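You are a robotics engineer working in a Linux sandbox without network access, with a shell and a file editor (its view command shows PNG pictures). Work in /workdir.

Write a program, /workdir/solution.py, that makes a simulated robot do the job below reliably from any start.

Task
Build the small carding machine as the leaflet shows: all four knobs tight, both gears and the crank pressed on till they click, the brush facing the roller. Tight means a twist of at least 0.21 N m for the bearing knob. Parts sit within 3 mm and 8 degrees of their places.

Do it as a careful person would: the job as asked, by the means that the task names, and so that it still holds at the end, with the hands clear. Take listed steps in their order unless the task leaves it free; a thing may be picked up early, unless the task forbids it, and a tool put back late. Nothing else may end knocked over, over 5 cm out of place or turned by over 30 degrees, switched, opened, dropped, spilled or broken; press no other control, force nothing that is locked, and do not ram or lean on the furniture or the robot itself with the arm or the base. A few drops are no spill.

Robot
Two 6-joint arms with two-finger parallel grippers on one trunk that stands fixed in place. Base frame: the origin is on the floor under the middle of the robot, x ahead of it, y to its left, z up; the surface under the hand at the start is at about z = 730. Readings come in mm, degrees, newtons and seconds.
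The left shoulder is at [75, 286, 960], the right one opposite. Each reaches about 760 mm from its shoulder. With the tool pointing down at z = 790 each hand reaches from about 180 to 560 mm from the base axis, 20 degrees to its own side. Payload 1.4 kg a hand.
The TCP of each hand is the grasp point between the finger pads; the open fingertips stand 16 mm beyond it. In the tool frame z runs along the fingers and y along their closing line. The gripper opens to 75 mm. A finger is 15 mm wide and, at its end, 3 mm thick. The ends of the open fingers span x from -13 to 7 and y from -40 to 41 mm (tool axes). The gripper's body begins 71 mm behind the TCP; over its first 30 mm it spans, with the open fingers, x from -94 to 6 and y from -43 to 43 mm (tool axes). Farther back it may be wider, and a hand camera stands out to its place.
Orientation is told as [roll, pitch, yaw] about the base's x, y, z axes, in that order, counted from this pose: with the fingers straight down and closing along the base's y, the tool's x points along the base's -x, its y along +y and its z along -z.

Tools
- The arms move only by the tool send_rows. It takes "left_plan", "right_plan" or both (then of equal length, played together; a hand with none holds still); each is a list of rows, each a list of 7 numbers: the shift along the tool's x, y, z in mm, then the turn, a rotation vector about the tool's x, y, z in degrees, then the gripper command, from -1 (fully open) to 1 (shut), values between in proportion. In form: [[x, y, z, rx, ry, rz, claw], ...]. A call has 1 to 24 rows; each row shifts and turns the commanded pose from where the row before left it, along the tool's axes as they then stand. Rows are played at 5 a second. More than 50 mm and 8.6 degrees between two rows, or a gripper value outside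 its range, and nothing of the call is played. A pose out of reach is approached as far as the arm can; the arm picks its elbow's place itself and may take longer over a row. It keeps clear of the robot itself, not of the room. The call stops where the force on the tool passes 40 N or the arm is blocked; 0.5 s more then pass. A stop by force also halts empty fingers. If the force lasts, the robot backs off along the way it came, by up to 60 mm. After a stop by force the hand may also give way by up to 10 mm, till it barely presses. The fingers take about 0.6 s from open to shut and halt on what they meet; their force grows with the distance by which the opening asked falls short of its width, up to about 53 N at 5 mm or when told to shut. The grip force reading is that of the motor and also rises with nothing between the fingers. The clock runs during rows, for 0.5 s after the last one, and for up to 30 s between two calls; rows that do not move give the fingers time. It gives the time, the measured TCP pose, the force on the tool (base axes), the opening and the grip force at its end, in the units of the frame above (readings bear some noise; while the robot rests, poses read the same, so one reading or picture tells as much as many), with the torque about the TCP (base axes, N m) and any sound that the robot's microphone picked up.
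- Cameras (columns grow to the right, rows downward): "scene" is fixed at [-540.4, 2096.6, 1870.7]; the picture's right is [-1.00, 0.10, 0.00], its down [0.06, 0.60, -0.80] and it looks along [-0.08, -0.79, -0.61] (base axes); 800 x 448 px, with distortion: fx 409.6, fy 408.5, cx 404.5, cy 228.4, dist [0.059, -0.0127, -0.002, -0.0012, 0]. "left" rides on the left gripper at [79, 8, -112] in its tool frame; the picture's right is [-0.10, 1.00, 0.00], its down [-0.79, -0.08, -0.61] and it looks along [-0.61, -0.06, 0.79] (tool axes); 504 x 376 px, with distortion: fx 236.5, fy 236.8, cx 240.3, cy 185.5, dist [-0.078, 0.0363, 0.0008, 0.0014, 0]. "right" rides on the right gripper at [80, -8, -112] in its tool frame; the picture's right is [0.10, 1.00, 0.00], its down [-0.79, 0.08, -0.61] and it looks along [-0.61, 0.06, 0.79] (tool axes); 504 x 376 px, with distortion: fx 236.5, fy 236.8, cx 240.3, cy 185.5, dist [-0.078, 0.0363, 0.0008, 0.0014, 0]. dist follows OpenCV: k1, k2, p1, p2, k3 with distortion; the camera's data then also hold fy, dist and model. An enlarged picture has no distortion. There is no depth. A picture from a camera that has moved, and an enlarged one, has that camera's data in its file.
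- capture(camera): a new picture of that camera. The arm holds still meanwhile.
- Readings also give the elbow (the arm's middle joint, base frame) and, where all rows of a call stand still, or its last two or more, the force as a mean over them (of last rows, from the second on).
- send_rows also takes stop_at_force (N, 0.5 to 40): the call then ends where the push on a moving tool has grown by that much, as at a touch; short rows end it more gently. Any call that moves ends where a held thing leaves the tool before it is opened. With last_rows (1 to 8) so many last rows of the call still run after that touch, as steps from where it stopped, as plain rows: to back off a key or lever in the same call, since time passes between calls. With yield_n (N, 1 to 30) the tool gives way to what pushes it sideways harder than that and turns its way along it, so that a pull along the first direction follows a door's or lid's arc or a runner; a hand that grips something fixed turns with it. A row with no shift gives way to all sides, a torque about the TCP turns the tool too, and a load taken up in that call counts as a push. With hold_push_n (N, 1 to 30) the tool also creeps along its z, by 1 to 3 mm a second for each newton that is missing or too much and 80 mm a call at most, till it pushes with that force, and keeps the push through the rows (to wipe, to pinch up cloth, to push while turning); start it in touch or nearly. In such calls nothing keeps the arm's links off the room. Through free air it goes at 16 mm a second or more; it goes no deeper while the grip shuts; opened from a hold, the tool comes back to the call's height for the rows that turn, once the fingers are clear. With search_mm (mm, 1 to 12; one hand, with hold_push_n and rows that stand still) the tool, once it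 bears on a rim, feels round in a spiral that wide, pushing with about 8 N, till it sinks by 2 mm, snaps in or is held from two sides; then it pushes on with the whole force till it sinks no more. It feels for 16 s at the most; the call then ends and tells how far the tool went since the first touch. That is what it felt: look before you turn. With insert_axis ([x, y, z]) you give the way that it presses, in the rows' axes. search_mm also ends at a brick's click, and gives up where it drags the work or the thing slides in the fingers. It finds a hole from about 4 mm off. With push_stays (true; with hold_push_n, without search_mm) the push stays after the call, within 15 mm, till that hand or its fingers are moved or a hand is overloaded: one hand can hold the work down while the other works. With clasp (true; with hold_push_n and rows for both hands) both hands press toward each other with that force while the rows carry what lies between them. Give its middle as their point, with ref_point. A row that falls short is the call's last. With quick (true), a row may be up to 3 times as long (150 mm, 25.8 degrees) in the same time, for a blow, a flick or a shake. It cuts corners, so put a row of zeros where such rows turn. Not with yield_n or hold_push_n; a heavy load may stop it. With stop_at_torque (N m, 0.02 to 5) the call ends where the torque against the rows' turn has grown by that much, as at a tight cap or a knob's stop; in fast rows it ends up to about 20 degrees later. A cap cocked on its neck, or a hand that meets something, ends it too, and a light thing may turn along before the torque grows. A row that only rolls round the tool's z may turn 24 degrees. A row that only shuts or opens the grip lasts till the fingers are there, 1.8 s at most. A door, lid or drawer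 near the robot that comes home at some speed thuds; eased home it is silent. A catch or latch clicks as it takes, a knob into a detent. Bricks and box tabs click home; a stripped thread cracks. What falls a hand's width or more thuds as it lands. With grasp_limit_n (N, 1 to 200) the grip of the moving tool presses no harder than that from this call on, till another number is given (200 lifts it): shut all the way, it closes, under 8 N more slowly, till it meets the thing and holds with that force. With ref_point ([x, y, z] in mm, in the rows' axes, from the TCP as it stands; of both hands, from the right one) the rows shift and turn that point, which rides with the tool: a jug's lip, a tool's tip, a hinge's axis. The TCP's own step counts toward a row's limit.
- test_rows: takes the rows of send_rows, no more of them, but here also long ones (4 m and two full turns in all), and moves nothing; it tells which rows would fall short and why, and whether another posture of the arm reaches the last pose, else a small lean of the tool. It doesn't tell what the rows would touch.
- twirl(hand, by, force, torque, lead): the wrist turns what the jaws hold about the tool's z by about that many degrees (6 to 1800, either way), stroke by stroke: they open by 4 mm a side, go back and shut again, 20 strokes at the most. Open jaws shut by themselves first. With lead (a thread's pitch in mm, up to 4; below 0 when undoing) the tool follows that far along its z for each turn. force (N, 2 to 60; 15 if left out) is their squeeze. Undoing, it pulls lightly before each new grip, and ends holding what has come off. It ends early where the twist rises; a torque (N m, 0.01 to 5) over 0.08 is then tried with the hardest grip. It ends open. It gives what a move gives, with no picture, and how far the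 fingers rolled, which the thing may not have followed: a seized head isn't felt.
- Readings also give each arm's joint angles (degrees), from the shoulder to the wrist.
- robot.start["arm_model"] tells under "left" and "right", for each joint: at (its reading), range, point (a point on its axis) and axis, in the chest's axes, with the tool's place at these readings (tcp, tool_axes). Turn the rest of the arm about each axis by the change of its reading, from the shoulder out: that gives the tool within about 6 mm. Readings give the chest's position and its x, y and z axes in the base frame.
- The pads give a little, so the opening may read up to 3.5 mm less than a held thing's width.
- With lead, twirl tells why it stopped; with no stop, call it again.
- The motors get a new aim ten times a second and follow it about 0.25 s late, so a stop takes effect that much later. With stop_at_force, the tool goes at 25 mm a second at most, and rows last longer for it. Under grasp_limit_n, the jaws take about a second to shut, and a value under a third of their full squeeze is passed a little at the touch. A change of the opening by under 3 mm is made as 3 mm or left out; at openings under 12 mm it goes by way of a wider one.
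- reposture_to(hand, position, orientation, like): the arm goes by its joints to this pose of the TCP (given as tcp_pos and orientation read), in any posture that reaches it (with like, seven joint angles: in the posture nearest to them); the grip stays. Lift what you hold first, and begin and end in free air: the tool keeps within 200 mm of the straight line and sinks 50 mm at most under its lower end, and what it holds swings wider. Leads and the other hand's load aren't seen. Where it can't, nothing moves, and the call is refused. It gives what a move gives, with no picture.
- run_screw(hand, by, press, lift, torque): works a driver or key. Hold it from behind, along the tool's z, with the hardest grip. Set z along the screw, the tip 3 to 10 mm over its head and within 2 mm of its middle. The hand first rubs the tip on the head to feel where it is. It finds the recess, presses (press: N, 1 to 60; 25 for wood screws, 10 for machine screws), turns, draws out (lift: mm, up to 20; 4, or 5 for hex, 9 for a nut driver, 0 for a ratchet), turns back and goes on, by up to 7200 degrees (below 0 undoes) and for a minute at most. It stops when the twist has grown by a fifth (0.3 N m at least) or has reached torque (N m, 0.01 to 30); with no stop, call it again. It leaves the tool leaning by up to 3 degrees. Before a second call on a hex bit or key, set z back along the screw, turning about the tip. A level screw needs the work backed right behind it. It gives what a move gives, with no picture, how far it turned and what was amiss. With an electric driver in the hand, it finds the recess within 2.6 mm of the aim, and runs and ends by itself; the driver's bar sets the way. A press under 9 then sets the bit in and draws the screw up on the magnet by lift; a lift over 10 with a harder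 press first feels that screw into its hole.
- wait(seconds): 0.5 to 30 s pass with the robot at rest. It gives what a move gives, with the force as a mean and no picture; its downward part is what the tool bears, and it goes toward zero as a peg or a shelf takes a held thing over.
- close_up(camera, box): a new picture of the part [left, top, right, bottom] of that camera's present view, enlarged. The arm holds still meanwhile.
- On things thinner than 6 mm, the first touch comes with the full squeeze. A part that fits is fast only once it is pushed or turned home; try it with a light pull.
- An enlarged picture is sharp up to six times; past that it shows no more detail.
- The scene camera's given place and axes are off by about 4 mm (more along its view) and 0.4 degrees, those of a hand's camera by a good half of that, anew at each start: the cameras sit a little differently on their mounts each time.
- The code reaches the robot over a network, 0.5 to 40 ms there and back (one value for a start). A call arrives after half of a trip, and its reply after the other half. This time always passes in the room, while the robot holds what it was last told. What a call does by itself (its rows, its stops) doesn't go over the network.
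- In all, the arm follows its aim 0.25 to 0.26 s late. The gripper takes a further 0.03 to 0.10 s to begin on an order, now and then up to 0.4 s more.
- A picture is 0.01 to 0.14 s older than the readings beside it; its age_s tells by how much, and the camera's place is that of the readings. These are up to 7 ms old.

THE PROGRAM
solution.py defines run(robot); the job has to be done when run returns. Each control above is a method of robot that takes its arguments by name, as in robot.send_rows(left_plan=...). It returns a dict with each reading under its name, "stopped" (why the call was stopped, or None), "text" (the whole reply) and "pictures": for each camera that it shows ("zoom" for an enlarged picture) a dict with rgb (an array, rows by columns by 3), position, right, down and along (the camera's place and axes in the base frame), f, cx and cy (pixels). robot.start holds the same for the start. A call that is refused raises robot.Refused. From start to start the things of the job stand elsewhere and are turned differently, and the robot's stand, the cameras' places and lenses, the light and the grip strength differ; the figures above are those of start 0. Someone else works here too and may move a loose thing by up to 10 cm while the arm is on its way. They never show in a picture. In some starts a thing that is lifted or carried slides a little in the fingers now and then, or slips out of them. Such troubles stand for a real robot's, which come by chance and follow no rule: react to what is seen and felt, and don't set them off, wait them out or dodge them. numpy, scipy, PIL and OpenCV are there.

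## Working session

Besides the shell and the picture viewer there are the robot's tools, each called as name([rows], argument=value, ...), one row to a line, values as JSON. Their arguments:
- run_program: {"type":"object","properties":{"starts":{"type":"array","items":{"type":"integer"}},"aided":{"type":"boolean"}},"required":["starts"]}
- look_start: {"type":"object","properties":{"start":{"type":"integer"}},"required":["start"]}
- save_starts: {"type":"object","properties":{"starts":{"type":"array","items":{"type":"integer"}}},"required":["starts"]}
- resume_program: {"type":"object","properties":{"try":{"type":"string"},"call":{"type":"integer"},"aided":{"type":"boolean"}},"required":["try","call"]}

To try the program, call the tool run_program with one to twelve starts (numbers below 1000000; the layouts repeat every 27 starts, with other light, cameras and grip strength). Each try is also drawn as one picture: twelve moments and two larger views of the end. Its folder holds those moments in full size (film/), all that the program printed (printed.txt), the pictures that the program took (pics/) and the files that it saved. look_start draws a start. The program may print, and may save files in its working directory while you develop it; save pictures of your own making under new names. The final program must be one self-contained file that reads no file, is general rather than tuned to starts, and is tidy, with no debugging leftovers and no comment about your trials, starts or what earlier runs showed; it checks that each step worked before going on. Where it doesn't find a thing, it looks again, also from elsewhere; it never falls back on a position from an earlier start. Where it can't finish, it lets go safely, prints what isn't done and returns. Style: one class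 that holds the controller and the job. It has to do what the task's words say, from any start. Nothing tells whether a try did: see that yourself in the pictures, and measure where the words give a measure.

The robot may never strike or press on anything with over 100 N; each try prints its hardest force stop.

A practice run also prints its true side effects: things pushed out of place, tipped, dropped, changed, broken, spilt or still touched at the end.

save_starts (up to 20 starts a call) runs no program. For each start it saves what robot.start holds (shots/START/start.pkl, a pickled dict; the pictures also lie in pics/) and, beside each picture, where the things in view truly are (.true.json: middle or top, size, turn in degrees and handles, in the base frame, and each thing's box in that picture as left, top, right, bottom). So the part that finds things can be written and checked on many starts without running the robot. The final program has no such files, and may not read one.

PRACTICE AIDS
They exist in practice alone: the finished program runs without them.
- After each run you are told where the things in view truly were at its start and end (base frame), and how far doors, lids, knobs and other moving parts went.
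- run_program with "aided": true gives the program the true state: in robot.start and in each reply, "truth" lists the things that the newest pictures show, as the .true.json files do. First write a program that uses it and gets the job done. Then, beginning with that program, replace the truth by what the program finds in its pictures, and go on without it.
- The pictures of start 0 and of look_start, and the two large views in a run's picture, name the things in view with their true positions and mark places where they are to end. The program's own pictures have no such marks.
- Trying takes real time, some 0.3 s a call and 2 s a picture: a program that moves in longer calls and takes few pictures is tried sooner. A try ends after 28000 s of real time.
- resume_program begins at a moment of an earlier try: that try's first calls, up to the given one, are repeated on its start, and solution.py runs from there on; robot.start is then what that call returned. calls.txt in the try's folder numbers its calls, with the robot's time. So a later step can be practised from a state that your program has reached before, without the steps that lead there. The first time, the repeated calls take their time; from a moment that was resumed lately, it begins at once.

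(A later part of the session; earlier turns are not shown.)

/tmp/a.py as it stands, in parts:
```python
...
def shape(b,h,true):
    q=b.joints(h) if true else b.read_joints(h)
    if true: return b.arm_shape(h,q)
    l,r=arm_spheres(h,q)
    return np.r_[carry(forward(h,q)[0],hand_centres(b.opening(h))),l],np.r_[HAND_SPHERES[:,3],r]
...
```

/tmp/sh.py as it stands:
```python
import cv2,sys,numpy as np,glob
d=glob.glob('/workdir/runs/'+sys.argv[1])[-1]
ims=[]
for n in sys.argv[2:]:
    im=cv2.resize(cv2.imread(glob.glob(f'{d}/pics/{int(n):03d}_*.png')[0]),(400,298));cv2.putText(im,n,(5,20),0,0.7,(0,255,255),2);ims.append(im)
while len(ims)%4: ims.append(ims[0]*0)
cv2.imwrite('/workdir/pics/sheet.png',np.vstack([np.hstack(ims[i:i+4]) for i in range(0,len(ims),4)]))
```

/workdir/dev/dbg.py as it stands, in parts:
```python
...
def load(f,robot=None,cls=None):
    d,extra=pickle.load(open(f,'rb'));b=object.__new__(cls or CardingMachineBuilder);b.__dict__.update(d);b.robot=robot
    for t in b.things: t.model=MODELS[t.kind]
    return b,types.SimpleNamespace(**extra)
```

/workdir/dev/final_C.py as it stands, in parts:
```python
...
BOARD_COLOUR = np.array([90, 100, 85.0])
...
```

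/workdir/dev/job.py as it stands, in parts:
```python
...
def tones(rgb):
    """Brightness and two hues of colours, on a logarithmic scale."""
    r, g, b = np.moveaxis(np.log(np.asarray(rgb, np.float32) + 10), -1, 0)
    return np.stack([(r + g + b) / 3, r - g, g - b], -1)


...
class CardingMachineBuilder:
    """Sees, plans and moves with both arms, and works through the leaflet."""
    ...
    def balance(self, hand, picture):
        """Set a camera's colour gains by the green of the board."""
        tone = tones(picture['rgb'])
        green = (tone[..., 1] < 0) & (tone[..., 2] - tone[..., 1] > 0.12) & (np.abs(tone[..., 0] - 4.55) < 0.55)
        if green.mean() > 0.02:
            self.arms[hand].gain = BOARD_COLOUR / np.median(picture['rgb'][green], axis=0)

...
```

View /workdir/pics/sheet200.png

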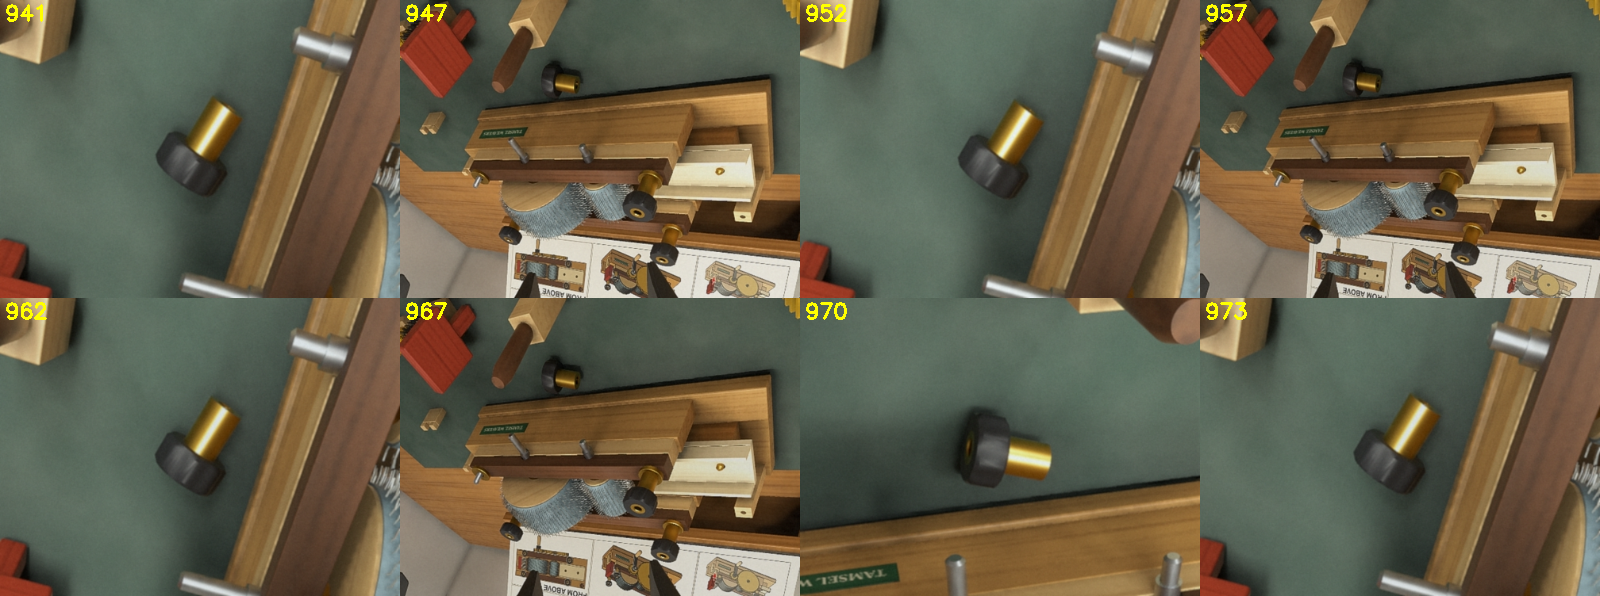

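```bash
cd /workdir; python3 /tmp/sh.py 073_start203 2769 2771 2775 2777 2780 2782 2786 2788; cp pics/sheet.png pics/sheet203.png; cat dev/src/h_planning.py dev/src/i_udrag.py; cat dev/src/c_kit2.py
```

```text
    # ------------------------------------------------------------ choosing grips

    def hold_costs(self, hand, tools, widths, way, without, grace=0):
        """What it costs to stand at each tool pose, to back off from it, and to draw the part out along way.

        With grace, that many millimetres less of room will do.
        """
        stages = np.stack([tools, tools @ pose(-BACK_OFF * Z), shifted(tools, way / 2), shifted(tools, way)])
        q, room = self.joints_for(hand, stages)
        room, costs = room.min(0) + grace, np.full(len(tools), np.inf)
        body = carry(tools, [[-44, 0, -110]])[:, 0]
        left = np.flatnonzero((room > 9) & (body[:, 2] > self.where(self.bench)[2, 3] + 25))
        gap = np.full(len(tools), np.inf)
        for stage in q:
            if len(left):
                found = self.clearance(hand, stage[left], widths[left] + SPARE, without, beyond=9) + grace
                gap[left] = np.minimum(gap[left], found)
                left = left[found > 0.5]
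        if len(left):
            sight = carry(tools[left], np.linspace(self.arms[hand].mount[:3, 3], 10 * Z, 12)[:-2])
            hidden = self.gaps(sight, 0.0, without) < 2
            hidden |= distance(TRUNK, sight.reshape(-1, 3)).reshape(len(left), -1).min(1) < 15
            costs[left] = strain(room[left]) + 4 * np.exp(-gap[left] / 2.5) + 1.5 * (1 + tools[left, 2, 2]) + 6 * hidden
            costs[left] += self.dislike(tools[left])
        return costs

    def dislike(self, tools):
        """A cost of tool poses that changes with each attempt, so that a choice that failed is not made again."""
        again = sum(12 * np.exp(-np.square((tools - used) / [0.4, 0.4, 0.4, 15]).sum((-1, -2)))
                    for used in self.used_grips)
        return again + length(self.whim) + unit(tools[..., :3, 2] + 0.7 * tools[..., :3, 0]) @ self.whim

    def way_out(self, thing):
        """The shift that frees a part from its seat or from what stands round it."""
        T, frame = self.where(thing), self.where(self.frame)
        for place in (place for place in self.seats if place.kind == thing.kind):
            short, aside = self.offset(thing, place)
            if short.min() < place.entry and aside.max() < 4:
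                return frame[:3, :3] @ place.way * (place.entry - short.min() + place.hover)
        rises = np.arange(LEAST_RISE.get(thing.kind, 15), 80, 10)
        free = self.gaps(carry(shifted(T, np.outer(rises, Z)), thing.model.cloud), 0.0, [thing]) > 8
        return rises[free.argmax()] * Z

    def target(self, place, short=0.0):
        """Where a part belongs when it is short of its seat; gears and crank go by their roller as it lies."""
        goal = shifted(place.home, short * place.way)
        if place.axle is None:
            return self.where(self.frame) @ goal
        roller = self.seats[place.axle]
        return self.where(roller.part) @ inverse(roller.home) @ goal

    def offset(self, thing, place):
        """How far the spots of a part are short of its seat, and how far to the side of it."""
        on_frame = place.home @ inverse(self.target(place)) @ self.where(thing) @ GRIPS[thing.kind].turns
        miss = carry(on_frame, place.spots) - carry(place.home, place.spots)
        miss = miss[length(miss).max(1).argmin()]
        short = miss @ place.way
        return short, length(miss - np.outer(short, place.way))

    def seat_costs(self, hand, thing, place, tools, widths, grace=0):
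        """What it costs to bring a part to its seat with each of the grips."""
        way = self.where(self.frame)[:3, :3] @ place.way * (place.entry - place.rest + place.hover)
        return self.hold_costs(hand, self.target(place, place.rest) @ tools, widths, way, [thing], grace)

    def end_costs(self, thing, place, grace=0):
        """For each hand and grip, the cost at the seat of the best grip of that family."""
        grips, costs = GRIPS[thing.kind], {}
        for hand in SIDE:
            each = self.seat_costs(hand, thing, place, grips.tool, grips.width, grace)
            costs[hand] = np.tile(each.reshape(len(grips.turns), -1).min(0), len(grips.turns))
        return costs

    def lean_costs(self, hand, thing, tools, widths, leans, without=()):
        """Costs (lean, grip) of taking a part up from where it lies.

        They are higher where a finger would graze it, or a roller would right itself sideways and jam in its cradle.
        """
        T, way, costs = self.where(thing), self.way_out(thing), []
        for lean in leans:
            leaned, wide = askew(tools, lean), widths + abs(lean) / 3
            cost = self.hold_costs(hand, T @ leaned, wide, way, [thing, *without]) + abs(lean) / 2
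            cost += np.abs(lean * (T @ tools)[:, 2, 0]) * (thing.kind in LEAST_RISE)
            fit = np.flatnonzero(np.isfinite(cost) & (lean != 0))
            for back in (0, BACK_OFF / 2, BACK_OFF) if len(fit) else ():
                centres = carry(leaned[fit] @ pose(-back * Z), hand_centres(wide[fit] + SPARE))
                gaps = distance(thing.model, centres.reshape(-1, 3)).reshape(len(fit), -1) - HAND_SPHERES[:, 3]
                cost[fit] += np.where(gaps.min(1) > -4, np.clip(2 - gaps.min(1), 0, 5), np.inf)
            costs.append(cost)
        return np.array(costs)

    def start_costs(self, thing, without=()):
        """For each hand and grip, the cost of taking a part up; askew, if there is no good square grip."""
        grips = GRIPS[thing.kind]
        for leans in (LEANS[:1], LEANS):
            costs = {hand: self.lean_costs(hand, thing, grips.tool, grips.width, leans, without).min(0)
                     for hand in SIDE}
            if min((grips.cost + cost).min() for cost in costs.values()) < 10:
                break
        return costs

    def meeting_poses(self, thing, count):
        """Poses in the free air between the arms at which a part might change hands."""
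        places = self.random.uniform([260, -110, 890], [420, 110, 1000], (count, 3))
        return pose(places, Rotation.random(count, self.random).as_matrix()) @ pose(-thing.model.centre)

    def meeting_costs(self, hand, poses, tools):
        """Costs (pose, grip) of holding a part in the air with each of the grips."""
        held = poses[:, None] @ tools
        q, room = self.joints_for(hand, held @ pose(-BACK_OFF * Z))
        room = np.minimum(room, self.joints_for(hand, held)[1])
        crossing, folding = SIDE[hand] * held[..., 1, 2], np.maximum(q[..., 2] - 145, 0) / 3
        fit = (room > 15) & (held[..., 2, 2] < 0.35) & (crossing < 0.3)
        return np.where(fit, strain(np.maximum(room, 15)) + crossing + folding + 1, np.inf)

    @staticmethod
    def hands_apart(tools, widths, other_tools, other_widths):
        """The room between two hands on one part, open or shut, for each pair of grips."""
        tips = HAND_SPHERES[:, 3] < 7
        radii = HAND_SPHERES[:, 3] + 0.06 * (14 - HAND_SPHERES[:, 2])
        radii = np.r_[radii, radii[tips]]
        own, others = (carry(T, np.concatenate([hand_centres(w + SPARE), hand_centres(w - 2)[:, tips]], 1))
                       for T, w in ((tools, widths), (other_tools, other_widths)))
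        nearest = ((cdist(centres, others.reshape(-1, 3)) - radii[:, None]).min(0) for centres in own)
        return np.array([(gaps.reshape(len(others), -1) - radii).min(1) for gaps in nearest])

    def plan(self, thing, starts, ends):
        """The cheapest run of holds (hand, tool pose on the part, width) that brings a part to its seat, if any."""
        grips, nodes = GRIPS[thing.kind], {}
        for hand in SIDE:
            noise = self.random.uniform(0, 3, len(grips.cost))
            ranks = [np.argsort(grips.cost + cost + noise)[:count]
                     for cost, count in ((starts[hand], 45), (ends[hand], 60), (noise, 45))]
            chosen = np.unique(np.concatenate(ranks + [[(grips.cost + starts[hand] + ends[hand]).argmin()]]))
            nodes[hand] = SimpleNamespace(tool=grips.tool[chosen], width=grips.width[chosen], cost=grips.cost[chosen],
                                          start=starts[hand][chosen], end=ends[hand][chosen])
        if isinstance(thing.parent, str):
            own, width = nodes[thing.parent], self.arms[thing.parent].width
            own.tool[0], own.width[0], own.cost[0], own.start[0] = inverse(thing.local), width, 0, 0
            own.end[0] = ends['held']
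        runs = {hand: [(cost, [(hand, k)]) for k, cost in enumerate(n.cost + n.start)] for hand, n in nodes.items()}
        best, links = (TOO_COSTLY, []), None
        for handovers in range(3):
            done = [(cost + end, run) for hand in SIDE for (cost, run), end in zip(runs[hand], nodes[hand].end)]
            best = min([best] + done, key=lambda item: item[0])
            if best[0] < (handovers + 1) * (HANDOVER + 4) or handovers == 2:
                break
            links = links or self.links(thing, nodes)
            totals = {hand: np.array([cost for cost, _ in runs[OTHER[hand]]])[:, None] + links[hand] for hand in SIDE}
            runs = {hand: [(totals[hand][i, k] + nodes[hand].cost[k], runs[OTHER[hand]][i][1] + [(hand, k)])
                           for k, i in enumerate(totals[hand].argmin(0))] for hand in SIDE}
        return [SimpleNamespace(hand=hand, tool=nodes[hand].tool[k], width=nodes[hand].width[k], cost=best[0])
                for hand, k in best[1]]

    def links(self, thing, nodes):
        """For each taking hand, the cost (giver's grip, taker's grip) of a handover."""
        left, right, poses = nodes['left'], nodes['right'], self.meeting_poses(thing, 1500)
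        effort = np.full((len(left.tool), len(right.tool)), np.inf)
        for a, b in zip(self.meeting_costs('left', poses, left.tool), self.meeting_costs('right', poses, right.tool)):
            effort = np.minimum(effort, a[:, None] + b)
        apart = self.hands_apart(left.tool, left.width, right.tool, right.width)
        cost = np.where(apart > 3, HANDOVER + effort + 12 * np.exp(-np.abs(apart) / 3), np.inf)
        return {'right': cost, 'left': cost.T}


    # ------------------------------------------------------------ moving the frame

    def station(self, place):
        """Where the frame should stand for a seat to be in reach; None if it may stay.

        For the parts that lie across the far rail, a distant frame comes as near as the holders let it, with its
        left end first. From the washers on it stands within five centimetres of where it stood.
        """
        bench = self.where(self.bench)
        ahead = (bench @ FRAME_HOME)[0, 3]
        started = any(other.part or other is place for other in self.seats if other.kind == 'washer')
        if place.kind == 'washer' and ahead > 560:
            nearer = np.interp(ahead, (535, 585, 650, 670), (0, 28, 28, 41))
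            turn = np.interp(ahead, (650, 670), (0, 1))
        elif max(ahead, self.where(self.frame)[0, 3]) > 510 and not started:
            nearer = np.interp(ahead, (550, 585, 635, 685), (18, 55, 58, 48))
            turn = np.interp(ahead, (550, 585, 635, 685), (8, 14, 24, 36))
        else:
            return None
        return bench @ nudged(FRAME_HOME, [-nearer, 0, 0, 0, 0, turn])

    def stage(self, place):
        """Bring the frame to its station for a seat, one end at a time, with the loose parts out of its way.

        Where it stays at the very end of the arms' reach, it has to stand more exactly.
        """
        goal = self.station(place)
        if goal is None:
            return
        end, exact = None, place.kind == 'washer' and goal[0, 3] > 625
        for tolerance in (7, 5, 5, 5, 5, 6, 7, 9) if exact else (14, 8, 8, 8, 10, 12, 14):
            start = self.where(self.frame)
            misses = (carry(goal, NEAR_STUDS) - carry(start, NEAR_STUDS)) @ goal[:3, 0]
            ways = misses + 0.13 * misses[::-1]
            if np.abs(ways).max() < tolerance:
                return
            sweep = [(self.frame.model, nudged(start, share * difference(start, goal))) for share in (0.35, 0.7, 1.05)]
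            for arm in self.arms.values():
                if arm.load:
                    self.put_down(arm.load, keep_off=sweep)
            self.vacate(sweep)
            end = min((abs(way) < tolerance, k == end, abs(way), k) for k, way in enumerate(ways))[-1]
            self.drag(NEAR_STUDS[end], ways[end] * unit(goal[:3, 0] + start[:3, 0]))
            self.find_frame()
        raise Trouble('the frame does not move as it is drawn')

    def stud_grip(self, stud, way):
        """The hand, and its tool pose on the frame, with which a stud is best drawn along way."""
        grips, options = pose(stud) @ STUD_GRIPS, []
        tools, widths = self.where(self.frame) @ grips, np.full(len(grips), 6.0)
        for hand in SIDE:
            costs = np.maximum(self.hold_costs(hand, tools, widths, 0 * Z, ()),
                               self.hold_costs(hand, shifted(tools, way), widths, -way, self.with_riders(self.frame)))
            for k in np.flatnonzero(np.isfinite(costs)):
                q = self.joints_for(hand, shifted(tools[k], way))[0]
                effort = self.effort(hand, DRAG * unit(way), tools[k, :3, 3] + way, q)
                if slack(self.as_read(hand, q) + 1.5 * effort) > 10:
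                    options.append((costs[k] + np.abs(effort).max() / 2 + grips[k, 2, 3] / 8, hand, grips[k]))
        if not options:
            raise Trouble('there is no hold on the frame')
        return min(options, key=lambda option: option[0])[1:]

    def haul(self, hand, way):
        """Draw what the hand grips along way, with as much force as that turns out to need."""
        start = self.where(hand)
        goal, force = shifted(start, way), DRAG * unit(way)
        line = shifted(start, np.outer(np.linspace(0, 1, int(length(way) / 5) + 3), way))
        rise = np.minimum(np.arange(1, len(line) + 1) / 3, 1)
        for _ in range(4):
            effort = self.effort(hand, force, goal[:3, 3], self.joints_for(hand, goal)[0])
            moving = self.trace(hand, line, np.outer(rise, effort))
            left = (goal - self.where(hand))[:3, 3] * [1, 1, 0]
            if not moving or left @ unit(way) < 4:
                return
            force, line, rise = force + 0.25 * left * min(1, 12 / length(left)), np.array([goal] * 2), np.ones(2)

    def drag(self, stud, way):
        """Take the frame by a stud and draw that end of it along way."""
        frame = self.frame
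        hand, grip = self.stud_grip(stud, way)
        self.ready(hand, 6 + SPARE)
        self.travel(hand, self.joints_for(hand, self.where(frame) @ grip @ pose(-BACK_OFF * Z))[0])
        for back in (BACK_OFF, 0):
            self.absorb([self.snap(hand, (self.where(frame) @ grip)[:3, 3] + 70 * CUBE)])
            self.settle(hand, self.where(frame) @ grip @ pose(-back * Z), [12 * Z], 1.5 + back / 10)
        self.fingers(hand, 0)
        start = self.where(hand)
        if self.holds(hand, 6):
            with contextlib.suppress(Trouble):
                self.haul(hand, way)
            self.ease(hand, self.where(hand))
        pivot = carry(self.where(frame), [stud * [0, -0.7, 0]])[0]
        before, after = (unit((T[:3, 3] - pivot) * [1, 1, 0]) for T in (start, self.where(hand)))
        swing = spin(2, np.degrees(np.arcsin(np.cross(before, after)[2])))
        turned = pose(pivot, swing) @ pose(-pivot) @ self.where(frame)
        self.believe(frame, self.bench, inverse(self.where(self.bench)) @ turned, [5, 4, 0, 0, 0, 3])
        self.fingers(hand, 6 + SPARE)
        self.back_off(hand)


# ---------------------------------------------------------------- grips and seats

SPARE = 10  # by so much the fingers stand wider than the part before and after a grip
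BACK_OFF = 32  # from so far behind the grip the hand comes in
HOVER = 12  # so far short of the first touch a part is lined up with its seat
KNOB_OPENING = 42  # the fingers swing back round a knob at this width
LEAST_RISE = {'large roller': 42, 'small roller': 25}  # by so much the drums rise to be well out of their cradles
PITCH = 1.0  # of the studs' thread
TWIST = 0.35  # N m at which a knob is left; it is tight from 0.21 on
FEEL = 2.5  # N with which a part feels for its seat
STRADDLE = 12  # the fingers' width when they press a part along an axle
HOLD_DOWN = 25  # N with which one hand holds the frame down while the other presses
MOST_LASTING = 18  # degrees by which a joint may be held off its aim for long without counting as blocked
PUSHES = (27, 33)  # N with which a part is pressed on, till it clicks
DRAG = 6  # N with which a hand starts to draw one end of the frame
HANDOVER = 8  # what passing a part from hand to hand costs when grips are compared
TOO_COSTLY = 60  # from this cost on, a part is rather laid down nearer first
LEANS = np.array([0, -8, 8, -16, 16, -24, 24])  # a distant part is taken askew, and rights itself between the fingers


def pinch(spot, axis, width, depths, cost=0.0, both_ways=False, aside=0, step=10):
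    """Grips that close along a coordinate axis on a spot, from all round.

    In the tool frame the spot lies at x = aside and z = one of the depths.
    """
    square = np.roll(np.eye(3), axis - 1, 0)
    return [(pose(spot, square @ spin(1, pitch) @ spin(2, roll)) @ pose([-aside, 0, -depth]), width,
             cost + 0.3 * (depth - depths[0]))
            for pitch in range(0, 360, step) for roll in (0, 180)[:1 + both_ways] for depth in depths]


def askew(tools, lean):
    """Tool poses leaned toward one finger, about the middle of the pads."""
    return tools @ pose(8 * Z, spin(0, lean)) @ pose(-8 * Z)


def make_grips(kind, turns, *pinches):
    """All grips on a part. Those that differ only by one of the part's own symmetries form a family."""
    model = MODELS[kind]
    tool, width, cost = map(np.array, zip(*itertools.chain(*pinches)))
    centres = carry(tool, hand_centres(width + 5))
    gap = distance(model, centres.reshape(-1, 3)).reshape(len(tool), -1) - HAND_SPHERES[:, 3]
    fits, count = np.flatnonzero(gap.min(1) > 1), len(turns)
    return SimpleNamespace(tool=(turns[:, None] @ tool[fits]).reshape(-1, 4, 4), width=np.tile(width[fits], count),
                           cost=np.tile(cost[fits], count), turns=turns)


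def symmetries(axis, step, flip=None):
    """Turns about an axis, and also upside down about the point flip."""
    turns = pose(R=spin(axis, np.arange(0, 360, step)))
    if flip is None:
        return turns
    return np.concatenate([turns, turns @ pose(flip, spin((axis + 1) % 3, 180)) @ inverse(pose(flip))])


def bar_grips(kind, height):
    places = [(0, 0, 18), (25, 0, 18), (55, 0, 18), (80, 0, 18), (0, 2, height), (65, 2, height), (88, 2, height)]
    return make_grips(kind, symmetries(2, 180), *[pinch((0, y, 0), axis, width, (11.5, 15), (y / 45) ** 2, True)
                                                  for y, axis, width in places])


GRIPS = {
    'block': bar_grips('block', 16),
    'cap': bar_grips('cap', 14),
    'chute': make_grips('chute', symmetries(2, 180),
                        *[pinch((0, y, 13), 0, 52, (10,), y / 40, True) for y in (0, 22, 44)],
                        *[pinch((24, y, 15), 0, 4, (12,), 3, True) for y in (-25, 0, 25)]),
    'small roller': make_grips('small roller', symmetries(0, 20),
                               pinch((0, 0, 0), 1, 48.5, (4, 8), 2),
                               *[pinch((0, 0, r), 0, 60, (8,), 0, True) for r in (13.5, 16)]),
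    'large roller': make_grips('large roller', symmetries(0, 20),
                               *[pinch((0, 0, r), 0, 54, (8,), 0, True) for r in (24, 36)]),
    'washer': make_grips('washer', symmetries(2, 20, 2 * Z),
                         pinch((0, 0, 2), 1, 21.8, (11, 13, 15)),
                         *[pinch((0, 0, 2), 1, 21.8, (15.5,), 7, aside=x) for x in (-6, 6)]),
    'knob': make_grips('knob', symmetries(2, 15),
                       pinch((0, 0, 27), 1, 28, (8, 12)), pinch((0, 0, 9), 1, 14.6, (10,), 4),
                       pinch((0, 0, 16.5), 2, 33, (10,), 5)[:1], pinch((0, 0, 16.5), 2, 33, (14,), 6)[:1]),
    'large gear': make_grips('large gear', symmetries(0, 20, 0 * Z),
                             pinch((0, 0, 36), 0, 10, (8,)), pinch((0, 0, 48), 0, 10, (8,), 1)),
    'small gear': make_grips('small gear', symmetries(0, 20, 0 * Z),
                             pinch((0, 0, 0), 1, 43, (10, 13)), pinch((0, 0, 15), 0, 10, (10,))),
    'crank': make_grips('crank', symmetries(0, 360),
                        pinch((0, 0, 0), 1, 23, (11, 13), 0, True), pinch((-1, 0, 32), 1, 13.4, (10,), 0, True),
                        pinch((-1, 0, 32), 0, 7.5, (8,), 1, True),
                        *[pinch((x, 0, 55.5), axis, 16.4, (10,), 2, True) for x in (-20, -30) for axis in (1, 2)]),
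    'pick': make_grips('pick', symmetries(2, 15),
                       pinch((0, 0, 36), 1, 14.2, (6, 11)), pinch((0, 0, 16), 1, 14.2, (6, 11), 1)),
    'brush': make_grips('brush', symmetries(2, 360),
                        *[pinch((0, 0, z), 0, 48, (8, 12), 0, True) for z in (14, 38)],
                        *[pinch((x, 0, 42), 1, 15.7, (10,), 2, True) for x in (-14, 0, 14)],
                        *[pinch((x, 0, 46), 1, 15.7, (10,), 7, True, step=5) for x in (-17, 17)],
                        *[pinch((0, 0, -14), axis, 10.6, (10,), 9, True) for axis in (0, 1)]),
}

# The frame is drawn along the board by its near studs.
NEAR_STUDS = np.array([[-40, 108, 0], [-40, -108, 0.0]])
STUD_GRIPS = np.array([turn @ tool for turn in symmetries(2, 20) for z in (88, 108)
                       for tool, _, _ in pinch((0, 0, z), 1, 6, (12,))])


def seat(name, kind, place, entry, spots, way=Z, turn=np.eye(3), rest=0, axle=None, hover=HOVER):
    """A part's place on the frame. Its spots meet the frame when it is still entry short of there, along way."""
    return SimpleNamespace(name=name, kind=kind, home=pose(place, turn), entry=entry, way=way, rest=rest, axle=axle,
                           hover=hover, spots=np.array(spots, float), part=None)


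def leaflet():
    """The seats in the order in which they are filled."""
    rails = {'far': 40, 'near': -40}
    studs = {f'{rail} {end}': (x, y) for end, y in (('left', 108), ('right', -108)) for rail, x in rails.items()}
    return [
        seat('feed chute', 'chute', (0, 122.5, 48), 9, [(0, -27.5, 0), (0, 27.5, 0)]),
        *[seat(f'{rail} block', 'block', (x, 0, 74), 47, [(0, -108, -8), (0, 108, -8)]) for rail, x in rails.items()],
        seat('large roller', 'large roller', (0, -40.5, 82), 6, [(-40, 0, -5), (40, 0, -5)], hover=54),
        seat('small roller', 'small roller', (0, 40.5, 82), 6, [(-40, 0, -5), (40, 0, -5)], hover=26),
        *[seat(f'{rail} cap', 'cap', (x, 0, 89), 31, [(0, -108, -7), (0, 108, -7)]) for rail, x in rails.items()],
        *[seat(f'{stud} washer', 'washer', (*at, 96), 17, [(0, 0, 0)]) for stud, at in studs.items()],
        *[seat(f'{stud} knob', 'knob', (*at, 100), 13, [(0, 0, 0)], rest=6) for stud, at in sorted(studs.items())],
        seat('large gear', 'large gear', (-59, 40.5, 82), 10.5, [(5, 0, 0)], -X, rest=3.5, axle=4),
        seat('small gear', 'small gear', (-59, -40.5, 82), 24, [(5, 0, 0)], -X, rest=13, axle=3),
        seat('crank', 'crank', (-71, -40.5, 82), 13, [(6, 0, 0)], -X, spin(0, 180), rest=3.5, axle=3),
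        seat('pick', 'pick', (42, 172, 74), 50, [(0, 0, -50)]),
        seat('brush', 'brush', (0, -130, 62), 26, [(0, 0, -26)]),
    ]
```

View /workdir/pics/sheet203.png

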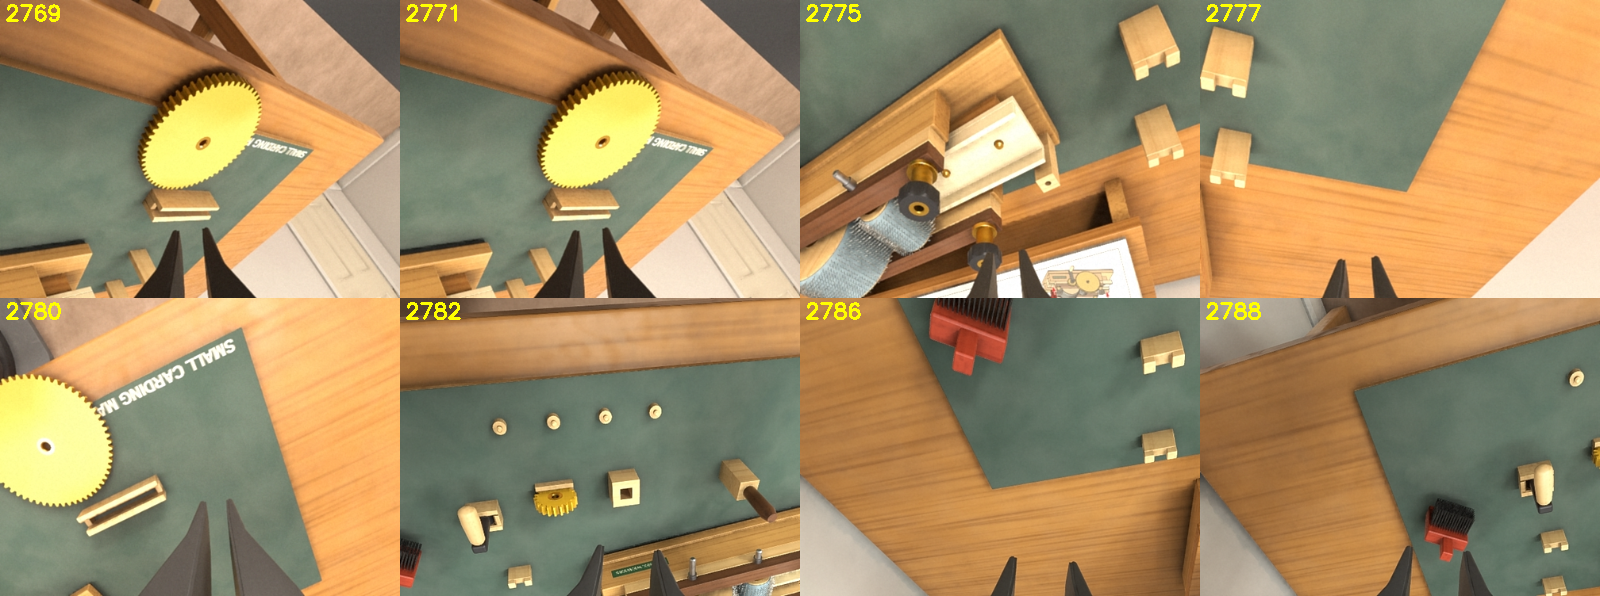

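```bash
cd /workdir/dev; export PYTHONPATH=/workdir/dev:$PYTHONPATH; cat t8.py | head -40; grep -n "def snap" -A28 src/g_motion.py; grep -n "BOARD_COLOUR\|def tones" -A3 src/*.py | head -40
cat > t50.py <<'E'
import pickle,json,sys,numpy as np
from PIL import Image
from types import SimpleNamespace
import job
from job import *
def pic(run,n):
    f='/workdir/runs/%s/pics/%03d_zoom'%(run,n);d=json.load(open(f+'.json'));d['rgb']=np.array(Image.open(f+'.png').convert('RGB'));return d
st=pickle.load(open('/workdir/shots/199/start.pkl','rb'))
b=CardingMachineBuilder(SimpleNamespace(start=st))
ps={'left':pic('073_start199',1),'right':pic('073_start199',2)}
for h,p in ps.items():
    b.balance(h,p);print(h,b.arms[h].gain)
    tone = tones(p['rgb']);green = (tone[..., 1] < 0) & (tone[..., 2] - tone[..., 1] > 0.12) & (np.abs(tone[..., 0] - 4.55) < 0.55)
    print(green.mean(), p['rgb'].shape)
    H,W=p['rgb'].shape[:2]
    for fx,fy in ((.38,.15),(.2,.3),(.65,.35)):
        c=np.median(p['rgb'][int(fy*H)-5:int(fy*H)+5,int(fx*W)-5:int(fx*W)+5].reshape(-1,3),0);print(c,tones(c))
    print('finger',np.median(p['rgb'][int(.9*H):,int(.4*W):int(.6*W)].reshape(-1,3),0))
E
python3 t50.py
```

```text
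from tracing import *
import glob
def off(f):
    b,x=load(glob.glob('/workdir/runs/'+f)[0]);fresh=leaflet()
    for a,c in zip(fresh,b.seats): a.part=c.part
    b.seats=fresh;defaults(b);return b
if __name__=='__main__':
  b=off('044*/cp_crank.pkl')
  for k in (17,18,19):
    place=b.seats[k];thing=b.named(place.kind)[0]
    ends=b.end_costs(thing,place);st=b.start_costs(thing);g=GRIPS[place.kind]
    for h in SIDE: print(place.name,h,np.isfinite(ends[h]).sum(),ends[h].min().round(1),np.isfinite(st[h]).sum())
    for i in range(3):
        r=b.plan(thing,st,ends);print('%.1f'%r[0].cost,*['%s w%.0f at%s z%s'%(h.hand,h.width,f1(h.tool[:3,3]),f1(h.tool[:3,2])) for h in r])
327:    def snap(self, hand, points=None, least=90):
328-        """A view from a hand's camera, enlarged to just hold the given points."""
329-        lens = self.arms[hand].lens
330-        size = np.array(lens['rgb'].shape[1::-1])
331-        low, high = np.zeros(2), size
332-        if points is not None:
333-            seen = carry(inverse(self.camera(hand)), points)
334-            pixels = lens['f'] * seen[:, :2] / np.maximum(seen[:, 2:], 20) + [lens['cx'], lens['cy']]
335-            pixels = np.clip(pixels, 0, size)
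336-            half = size / 2 * np.clip(((np.ptp(pixels, axis=0) + 24) / size).max(), least / size[0], 1)
337-            middle = np.clip((pixels.min(0) + pixels.max(0)) / 2, half, size - half)
338-            low, high = middle - half, middle + half
339-        picture = self.robot.close_up(camera=hand, box=[int(round(v)) for v in (*low, *high)])['pictures']['zoom']
340-        if self.bench.lost:
341-            self.balance(hand, picture)
342-        return self.prepare_view(hand, picture)
343-
344-    def viewpoints(self, hand, points, ranges, through=(), unlike=(), faces=Z):
345-        """Joint angles from which the hand's camera sees the points, the best first.
346-
347-        The things in through hide nothing. Lines of sight like those in unlike are avoided, and so are
348-        those that graze a plane with the normal faces.
349-        """
350-        arm, target = self.arms[hand], points.mean(0)
351-        away, bearing, slant, roll = grid(ranges, np.arange(0, 360, 20), (12, 27, 42, 57, 72), (-60, -30, 0, 30, 60))
352-        R = spin(2, bearing) @ spin(1, -slant) @ DOWN @ spin(2, roll) @ spin(1, 17)
353-        sight = R @ spin(1, -17) @ Z
354-        q, room = self.joints_for(hand, pose(target - away[:, None] * sight - R @ arm.mount[:3, 3], R))
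355-        cameras = self.tool_at(hand, q) @ arm.mount
src/b_shapes.py:25:BOARD_COLOUR = np.array([90, 100, 85.0])
src/b_shapes.py-26-
src/b_shapes.py-27-
src/b_shapes.py:28:def tones(rgb):
src/b_shapes.py-29-    """Brightness and two hues of colours, on a logarithmic scale."""
src/b_shapes.py-30-    r, g, b = np.moveaxis(np.log(np.asarray(rgb, np.float32) + 10), -1, 0)
src/b_shapes.py-31-    return np.stack([(r + g + b) / 3, r - g, g - b], -1)
--
src/e_vision.py:29:            self.arms[hand].gain = BOARD_COLOUR / np.median(picture['rgb'][green], axis=0)
src/e_vision.py-30-
src/e_vision.py-31-    def keep(self, view):
src/e_vision.py-32-        """Tie a view to the bench, so that it stays of use when the arm has moved on."""
left [1. 1. 1.]
0.0 (376, 504, 3)
[123.  106.   80.5] [4.7164297 0.1367588 0.24824  ]
[112.  98.  74.] [4.63899    0.12188959 0.25131464]
[128. 113.  84.] [4.760911   0.11506939 0.26888943]
finger [78. 56. 45.]
right [1.03448276 1.01010101 0.97701149]
0.30576135596082404 (376, 504, 3)
[ 93. 105.  93.] [ 4.6714635  -0.11020327  0.11020327]
[69. 77. 68.] [ 4.3973546  -0.09646034  0.10919905]
[79.  88.5 79. ] [ 4.5224433  -0.10141993  0.10141993]
finger [69. 67. 65.]
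```

```bash
cd /workdir/dev; export PYTHONPATH=/workdir/dev:$PYTHONPATH
cat > t51.py <<'E'
import glob,os,re
from t50h import *
rows=[]
seen=set()
for d in sorted(glob.glob('/workdir/runs/0[4-7]*_start*')):
    s=int(d.split('start')[1])
    if s in seen: continue
    for n in (1,2):
        f=d+'/pics/%03d_zoom.png'%n
        if not os.path.exists(f): continue
        j=json.load(open(f[:-4]+'.json'))
        if j['f']>260: continue
        seen.add(s)
        rgb=np.array(Image.open(f).convert('RGB'));H,W=rgb.shape[:2]
        def gain(g):
            tone=tones(rgb*g);green=(tone[...,1]<0)&(tone[...,2]-tone[...,1]>0.12)&(np.abs(tone[...,0]-4.55)<0.55)
            return green.mean(),(BOARD_COLOUR/np.median(rgb[green],axis=0) if green.any() else np.ones(3))
        body=np.median(rgb[int(.9*H):,int(.4*W):int(.6*W)].reshape(-1,3),0)
        m0,g0=gain(np.ones(3));m1,g1=gain(body.mean()/body);m2,g2=gain(g1)
        rows.append((np.abs(np.log(g0/g1)).max(),s,n,m0,m1,g0,g1,body,body*g1,g2))
rows.sort(key=lambda r:-r[0]);print(len(rows))
np.set_printoptions(precision=2,suppress=True)
for r in rows[:22]: print('%.3f'%r[0],r[1],r[2],'%.2f %.2f'%r[3:5],*r[5:])
print(np.percentile([r[0] for r in rows],[50,75,90,95]))
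B=np.array([r[8]/r[8].mean() for r in rows]);print(B.mean(0),B.std(0),B.min(0),B.max(0))
print(np.sort([r[3] for r in rows])[:15],np.sort([r[4] for r in rows])[:15])
E
sed -n 1,7p t50.py > t50h.py; python3 t51.py
```

```text
260
0.254 199 1 0.00 0.28 [1. 1. 1.] [0.78 1.   1.12] [78. 56. 45.] [60.52 56.   50.33] [0.78 0.99 1.12]
0.092 109 2 0.12 0.23 [0.83 0.9  0.93] [0.88 0.98 1.02] [86. 73. 64.] [75.88 71.57 65.54] [0.88 0.97 1.01]
0.041 99 1 0.06 0.09 [0.74 0.8  0.83] [0.76 0.83 0.86] [77. 67. 61.] [58.73 55.83 52.37] [0.76 0.83 0.85]
0.034 93 2 0.15 0.17 [0.88 0.93 0.96] [0.9  0.96 0.99] [82. 73. 66.] [73.8  70.19 65.23] [0.9  0.96 0.98]
0.033 114 2 0.16 0.20 [0.82 0.88 0.91] [0.83 0.91 0.94] [87.5 77.  69. ] [72.92 70.   65.17] [0.83 0.91 0.93]
0.026 60 2 0.17 0.20 [0.98 1.06 1.1 ] [1.   1.09 1.13] [65. 57. 51.] [65.   61.96 57.8 ] [1.   1.09 1.13]
0.019 101 1 0.12 0.13 [0.74 0.78 0.79] [0.74 0.78 0.81] [65. 59. 53.] [48.35 46.09 42.9 ] [0.74 0.78 0.79]
0.018 138 1 0.19 0.27 [0.84 0.9  0.97] [0.84 0.92 0.98] [68. 58. 49.] [57.2  53.21 47.87] [0.84 0.92 0.98]
0.017 193 2 0.22 0.28 [0.79 0.85 0.89] [0.79 0.86 0.9 ] [84. 73. 64.] [66.32 62.93 57.87] [0.79 0.85 0.9 ]
0.015 79 2 0.27 0.27 [1.3  1.28 1.27] [1.3  1.28 1.29] [62. 61. 57.] [80.87 78.21 73.41] [1.32 1.28 1.29]
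0.014 168 2 0.18 0.19 [1.07 1.12 1.16] [1.08 1.14 1.18] [56. 50. 44.] [60.72 56.82 51.94] [1.08 1.14 1.18]
0.014 83 1 0.07 0.08 [1.15 1.15 1.15] [1.15 1.15 1.16] [49. 46. 42.] [56.54 52.87 48.9 ] [1.15 1.15 1.15]
0.014 187 2 0.24 0.26 [1.08 1.14 1.15] [1.08 1.14 1.16] [90. 81. 74.] [97.59 92.05 86.16] [1.08 1.14 1.16]
0.013 166 1 0.22 0.26 [1.02 1.09 1.13] [1.02 1.1  1.15] [62.  55.  48.5] [63.41 60.44 55.71] [1.02 1.1  1.13]
0.013 188 2 0.29 0.30 [1.08 1.11 1.12] [1.08 1.12 1.13] [54. 49. 45.] [58.55 55.06 51.  ] [1.08 1.12 1.13]
0.013 46 2 0.09 0.09 [1.08 1.1  1.09] [1.08 1.11 1.1 ] [49. 46. 43.] [53.13 51.11 47.47] [1.08 1.11 1.1 ]
0.013 48 1 0.23 0.25 [1.02 1.05 1.09] [1.02 1.06 1.1 ] [70. 63. 57.] [71.59 67.02 62.92] [1.02 1.05 1.09]
0.013 187 1 0.28 0.31 [1.15 1.18 1.1 ] [1.17 1.19 1.1 ] [51. 45. 44.] [59.61 53.57 48.57] [1.17 1.19 1.1 ]
0.013 20 1 0.07 0.07 [1.06 1.06 1.08] [1.06 1.08 1.09] [54. 51. 47.] [57.18 54.84 51.22] [1.06 1.06 1.09]
0.013 43 1 0.14 0.13 [1.12 1.09 1.08] [1.12 1.09 1.09] [54. 54. 51.] [60.75 58.7  55.58] [1.12 1.09 1.08]
0.013 105 2 0.19 0.19 [1.01 1.03 1.08] [1.01 1.04 1.09] [59. 55. 48.] [59.66 57.29 52.31] [1.01 1.03 1.09]
0.013 173 2 0.26 0.29 [0.98 1.04 1.08] [0.98 1.04 1.09] [62. 56. 50.] [60.65 58.33 54.49] [0.98 1.04 1.09]
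[0.01 0.01 0.01 0.01]
[1.06 1.01 0.93] [0.01 0.01 0.01] [1.03 0.99 0.88] [1.11 1.02 0.97]
[0.   0.05 0.05 0.05 0.06 0.06 0.06 0.06 0.06 0.06 0.06 0.06 0.07 0.07
 0.07] [0.05 0.05 0.05 0.06 0.06 0.06 0.06 0.07 0.07 0.07 0.07 0.07 0.07 0.07
 0.07]
```

save_starts(starts=[200])

```text
shots/200: start.pkl, pics/000_scene.true.json, pics/000_right.true.json, pics/000_left.true.json
```

```bash
cd /workdir; sed -n '880,915p' runs/073_start200/calls.txt | cut -c1-140; python3 /tmp/sh.py 073_start200 $(ls runs/073_start200/pics | grep zoom.png | sort -n | cut -d_ -f1 | awk '$1>850 && $1<912' | head -24); ls runs/073_start200/pics | grep zoom.png | sort -n | cut -d_ -f1 | awk '$1>850' | tr '\n' ' '; cat dev/src/c_kit.py | sed -n 1,200p | grep -n "HOLDERS\|FRAME_HOME\|LOOSE" -A6 | head -50
```

```text
880 1362.6 s send_rows
881 1364.3 s send_rows
882 1364.3 s close_up
883 1367.7 s send_rows
884 1367.7 s close_up
885 1376.7 s send_rows
886 1379.4 s send_rows
887 1379.4 s close_up
888 1382.1 s send_rows
889 1382.1 s close_up
890 1389.7 s send_rows
891 1391.4 s send_rows
892 1391.4 s close_up
893 1394.8 s send_rows
894 1394.8 s close_up
895 1404.1 s send_rows
896 1406.8 s send_rows
897 1406.8 s close_up
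898 1409.5 s send_rows
899 1409.6 s close_up
900 1416.7 s send_rows
901 1416.7 s close_up
902 1419.2 s send_rows
903 1422.4 s send_rows
904 1422.4 s close_up
905 1431.8 s send_rows
906 1434.5 s send_rows
907 1434.5 s close_up
908 1437.2 s send_rows
909 1437.2 s close_up
910 1444.9 s send_rows
911 1446.6 s send_rows
912 1446.6 s close_up
913 1450.0 s send_rows
914 1450.0 s close_up
915 1459.3 s send_rows
856 867 873 879 881 887 893 902 904 906 908 913 915 919 921 924 926 929 931 934 936 939 941 945 947 950 952 955 957 959 962 965 967 970 973 137:FRAME_HOME = pose([95, -15, 0])
138-
139-# Where the board's holders keep their parts.
140:HOLDERS = [('small roller', (90, -262.5, 29)), ('large roller', (90, 257.5, 59)), ('large gear', (-65, 253.3, 59.5)),
141-           ('small gear', (-55, -200.5, 20.5)), ('crank', (-41, -280, 11.5)), ('pick', (-55, 5, 52))]
142:HOLDERS += [('washer', (-130, y, 8)) for y in (-90, -140, -190, -240)]
143-
144-# The parts whose places have to be searched for.
145:LOOSE = ['chute', 'brush'] + 2 * ['block'] + 2 * ['cap'] + 4 * ['knob']
146-
147-
```

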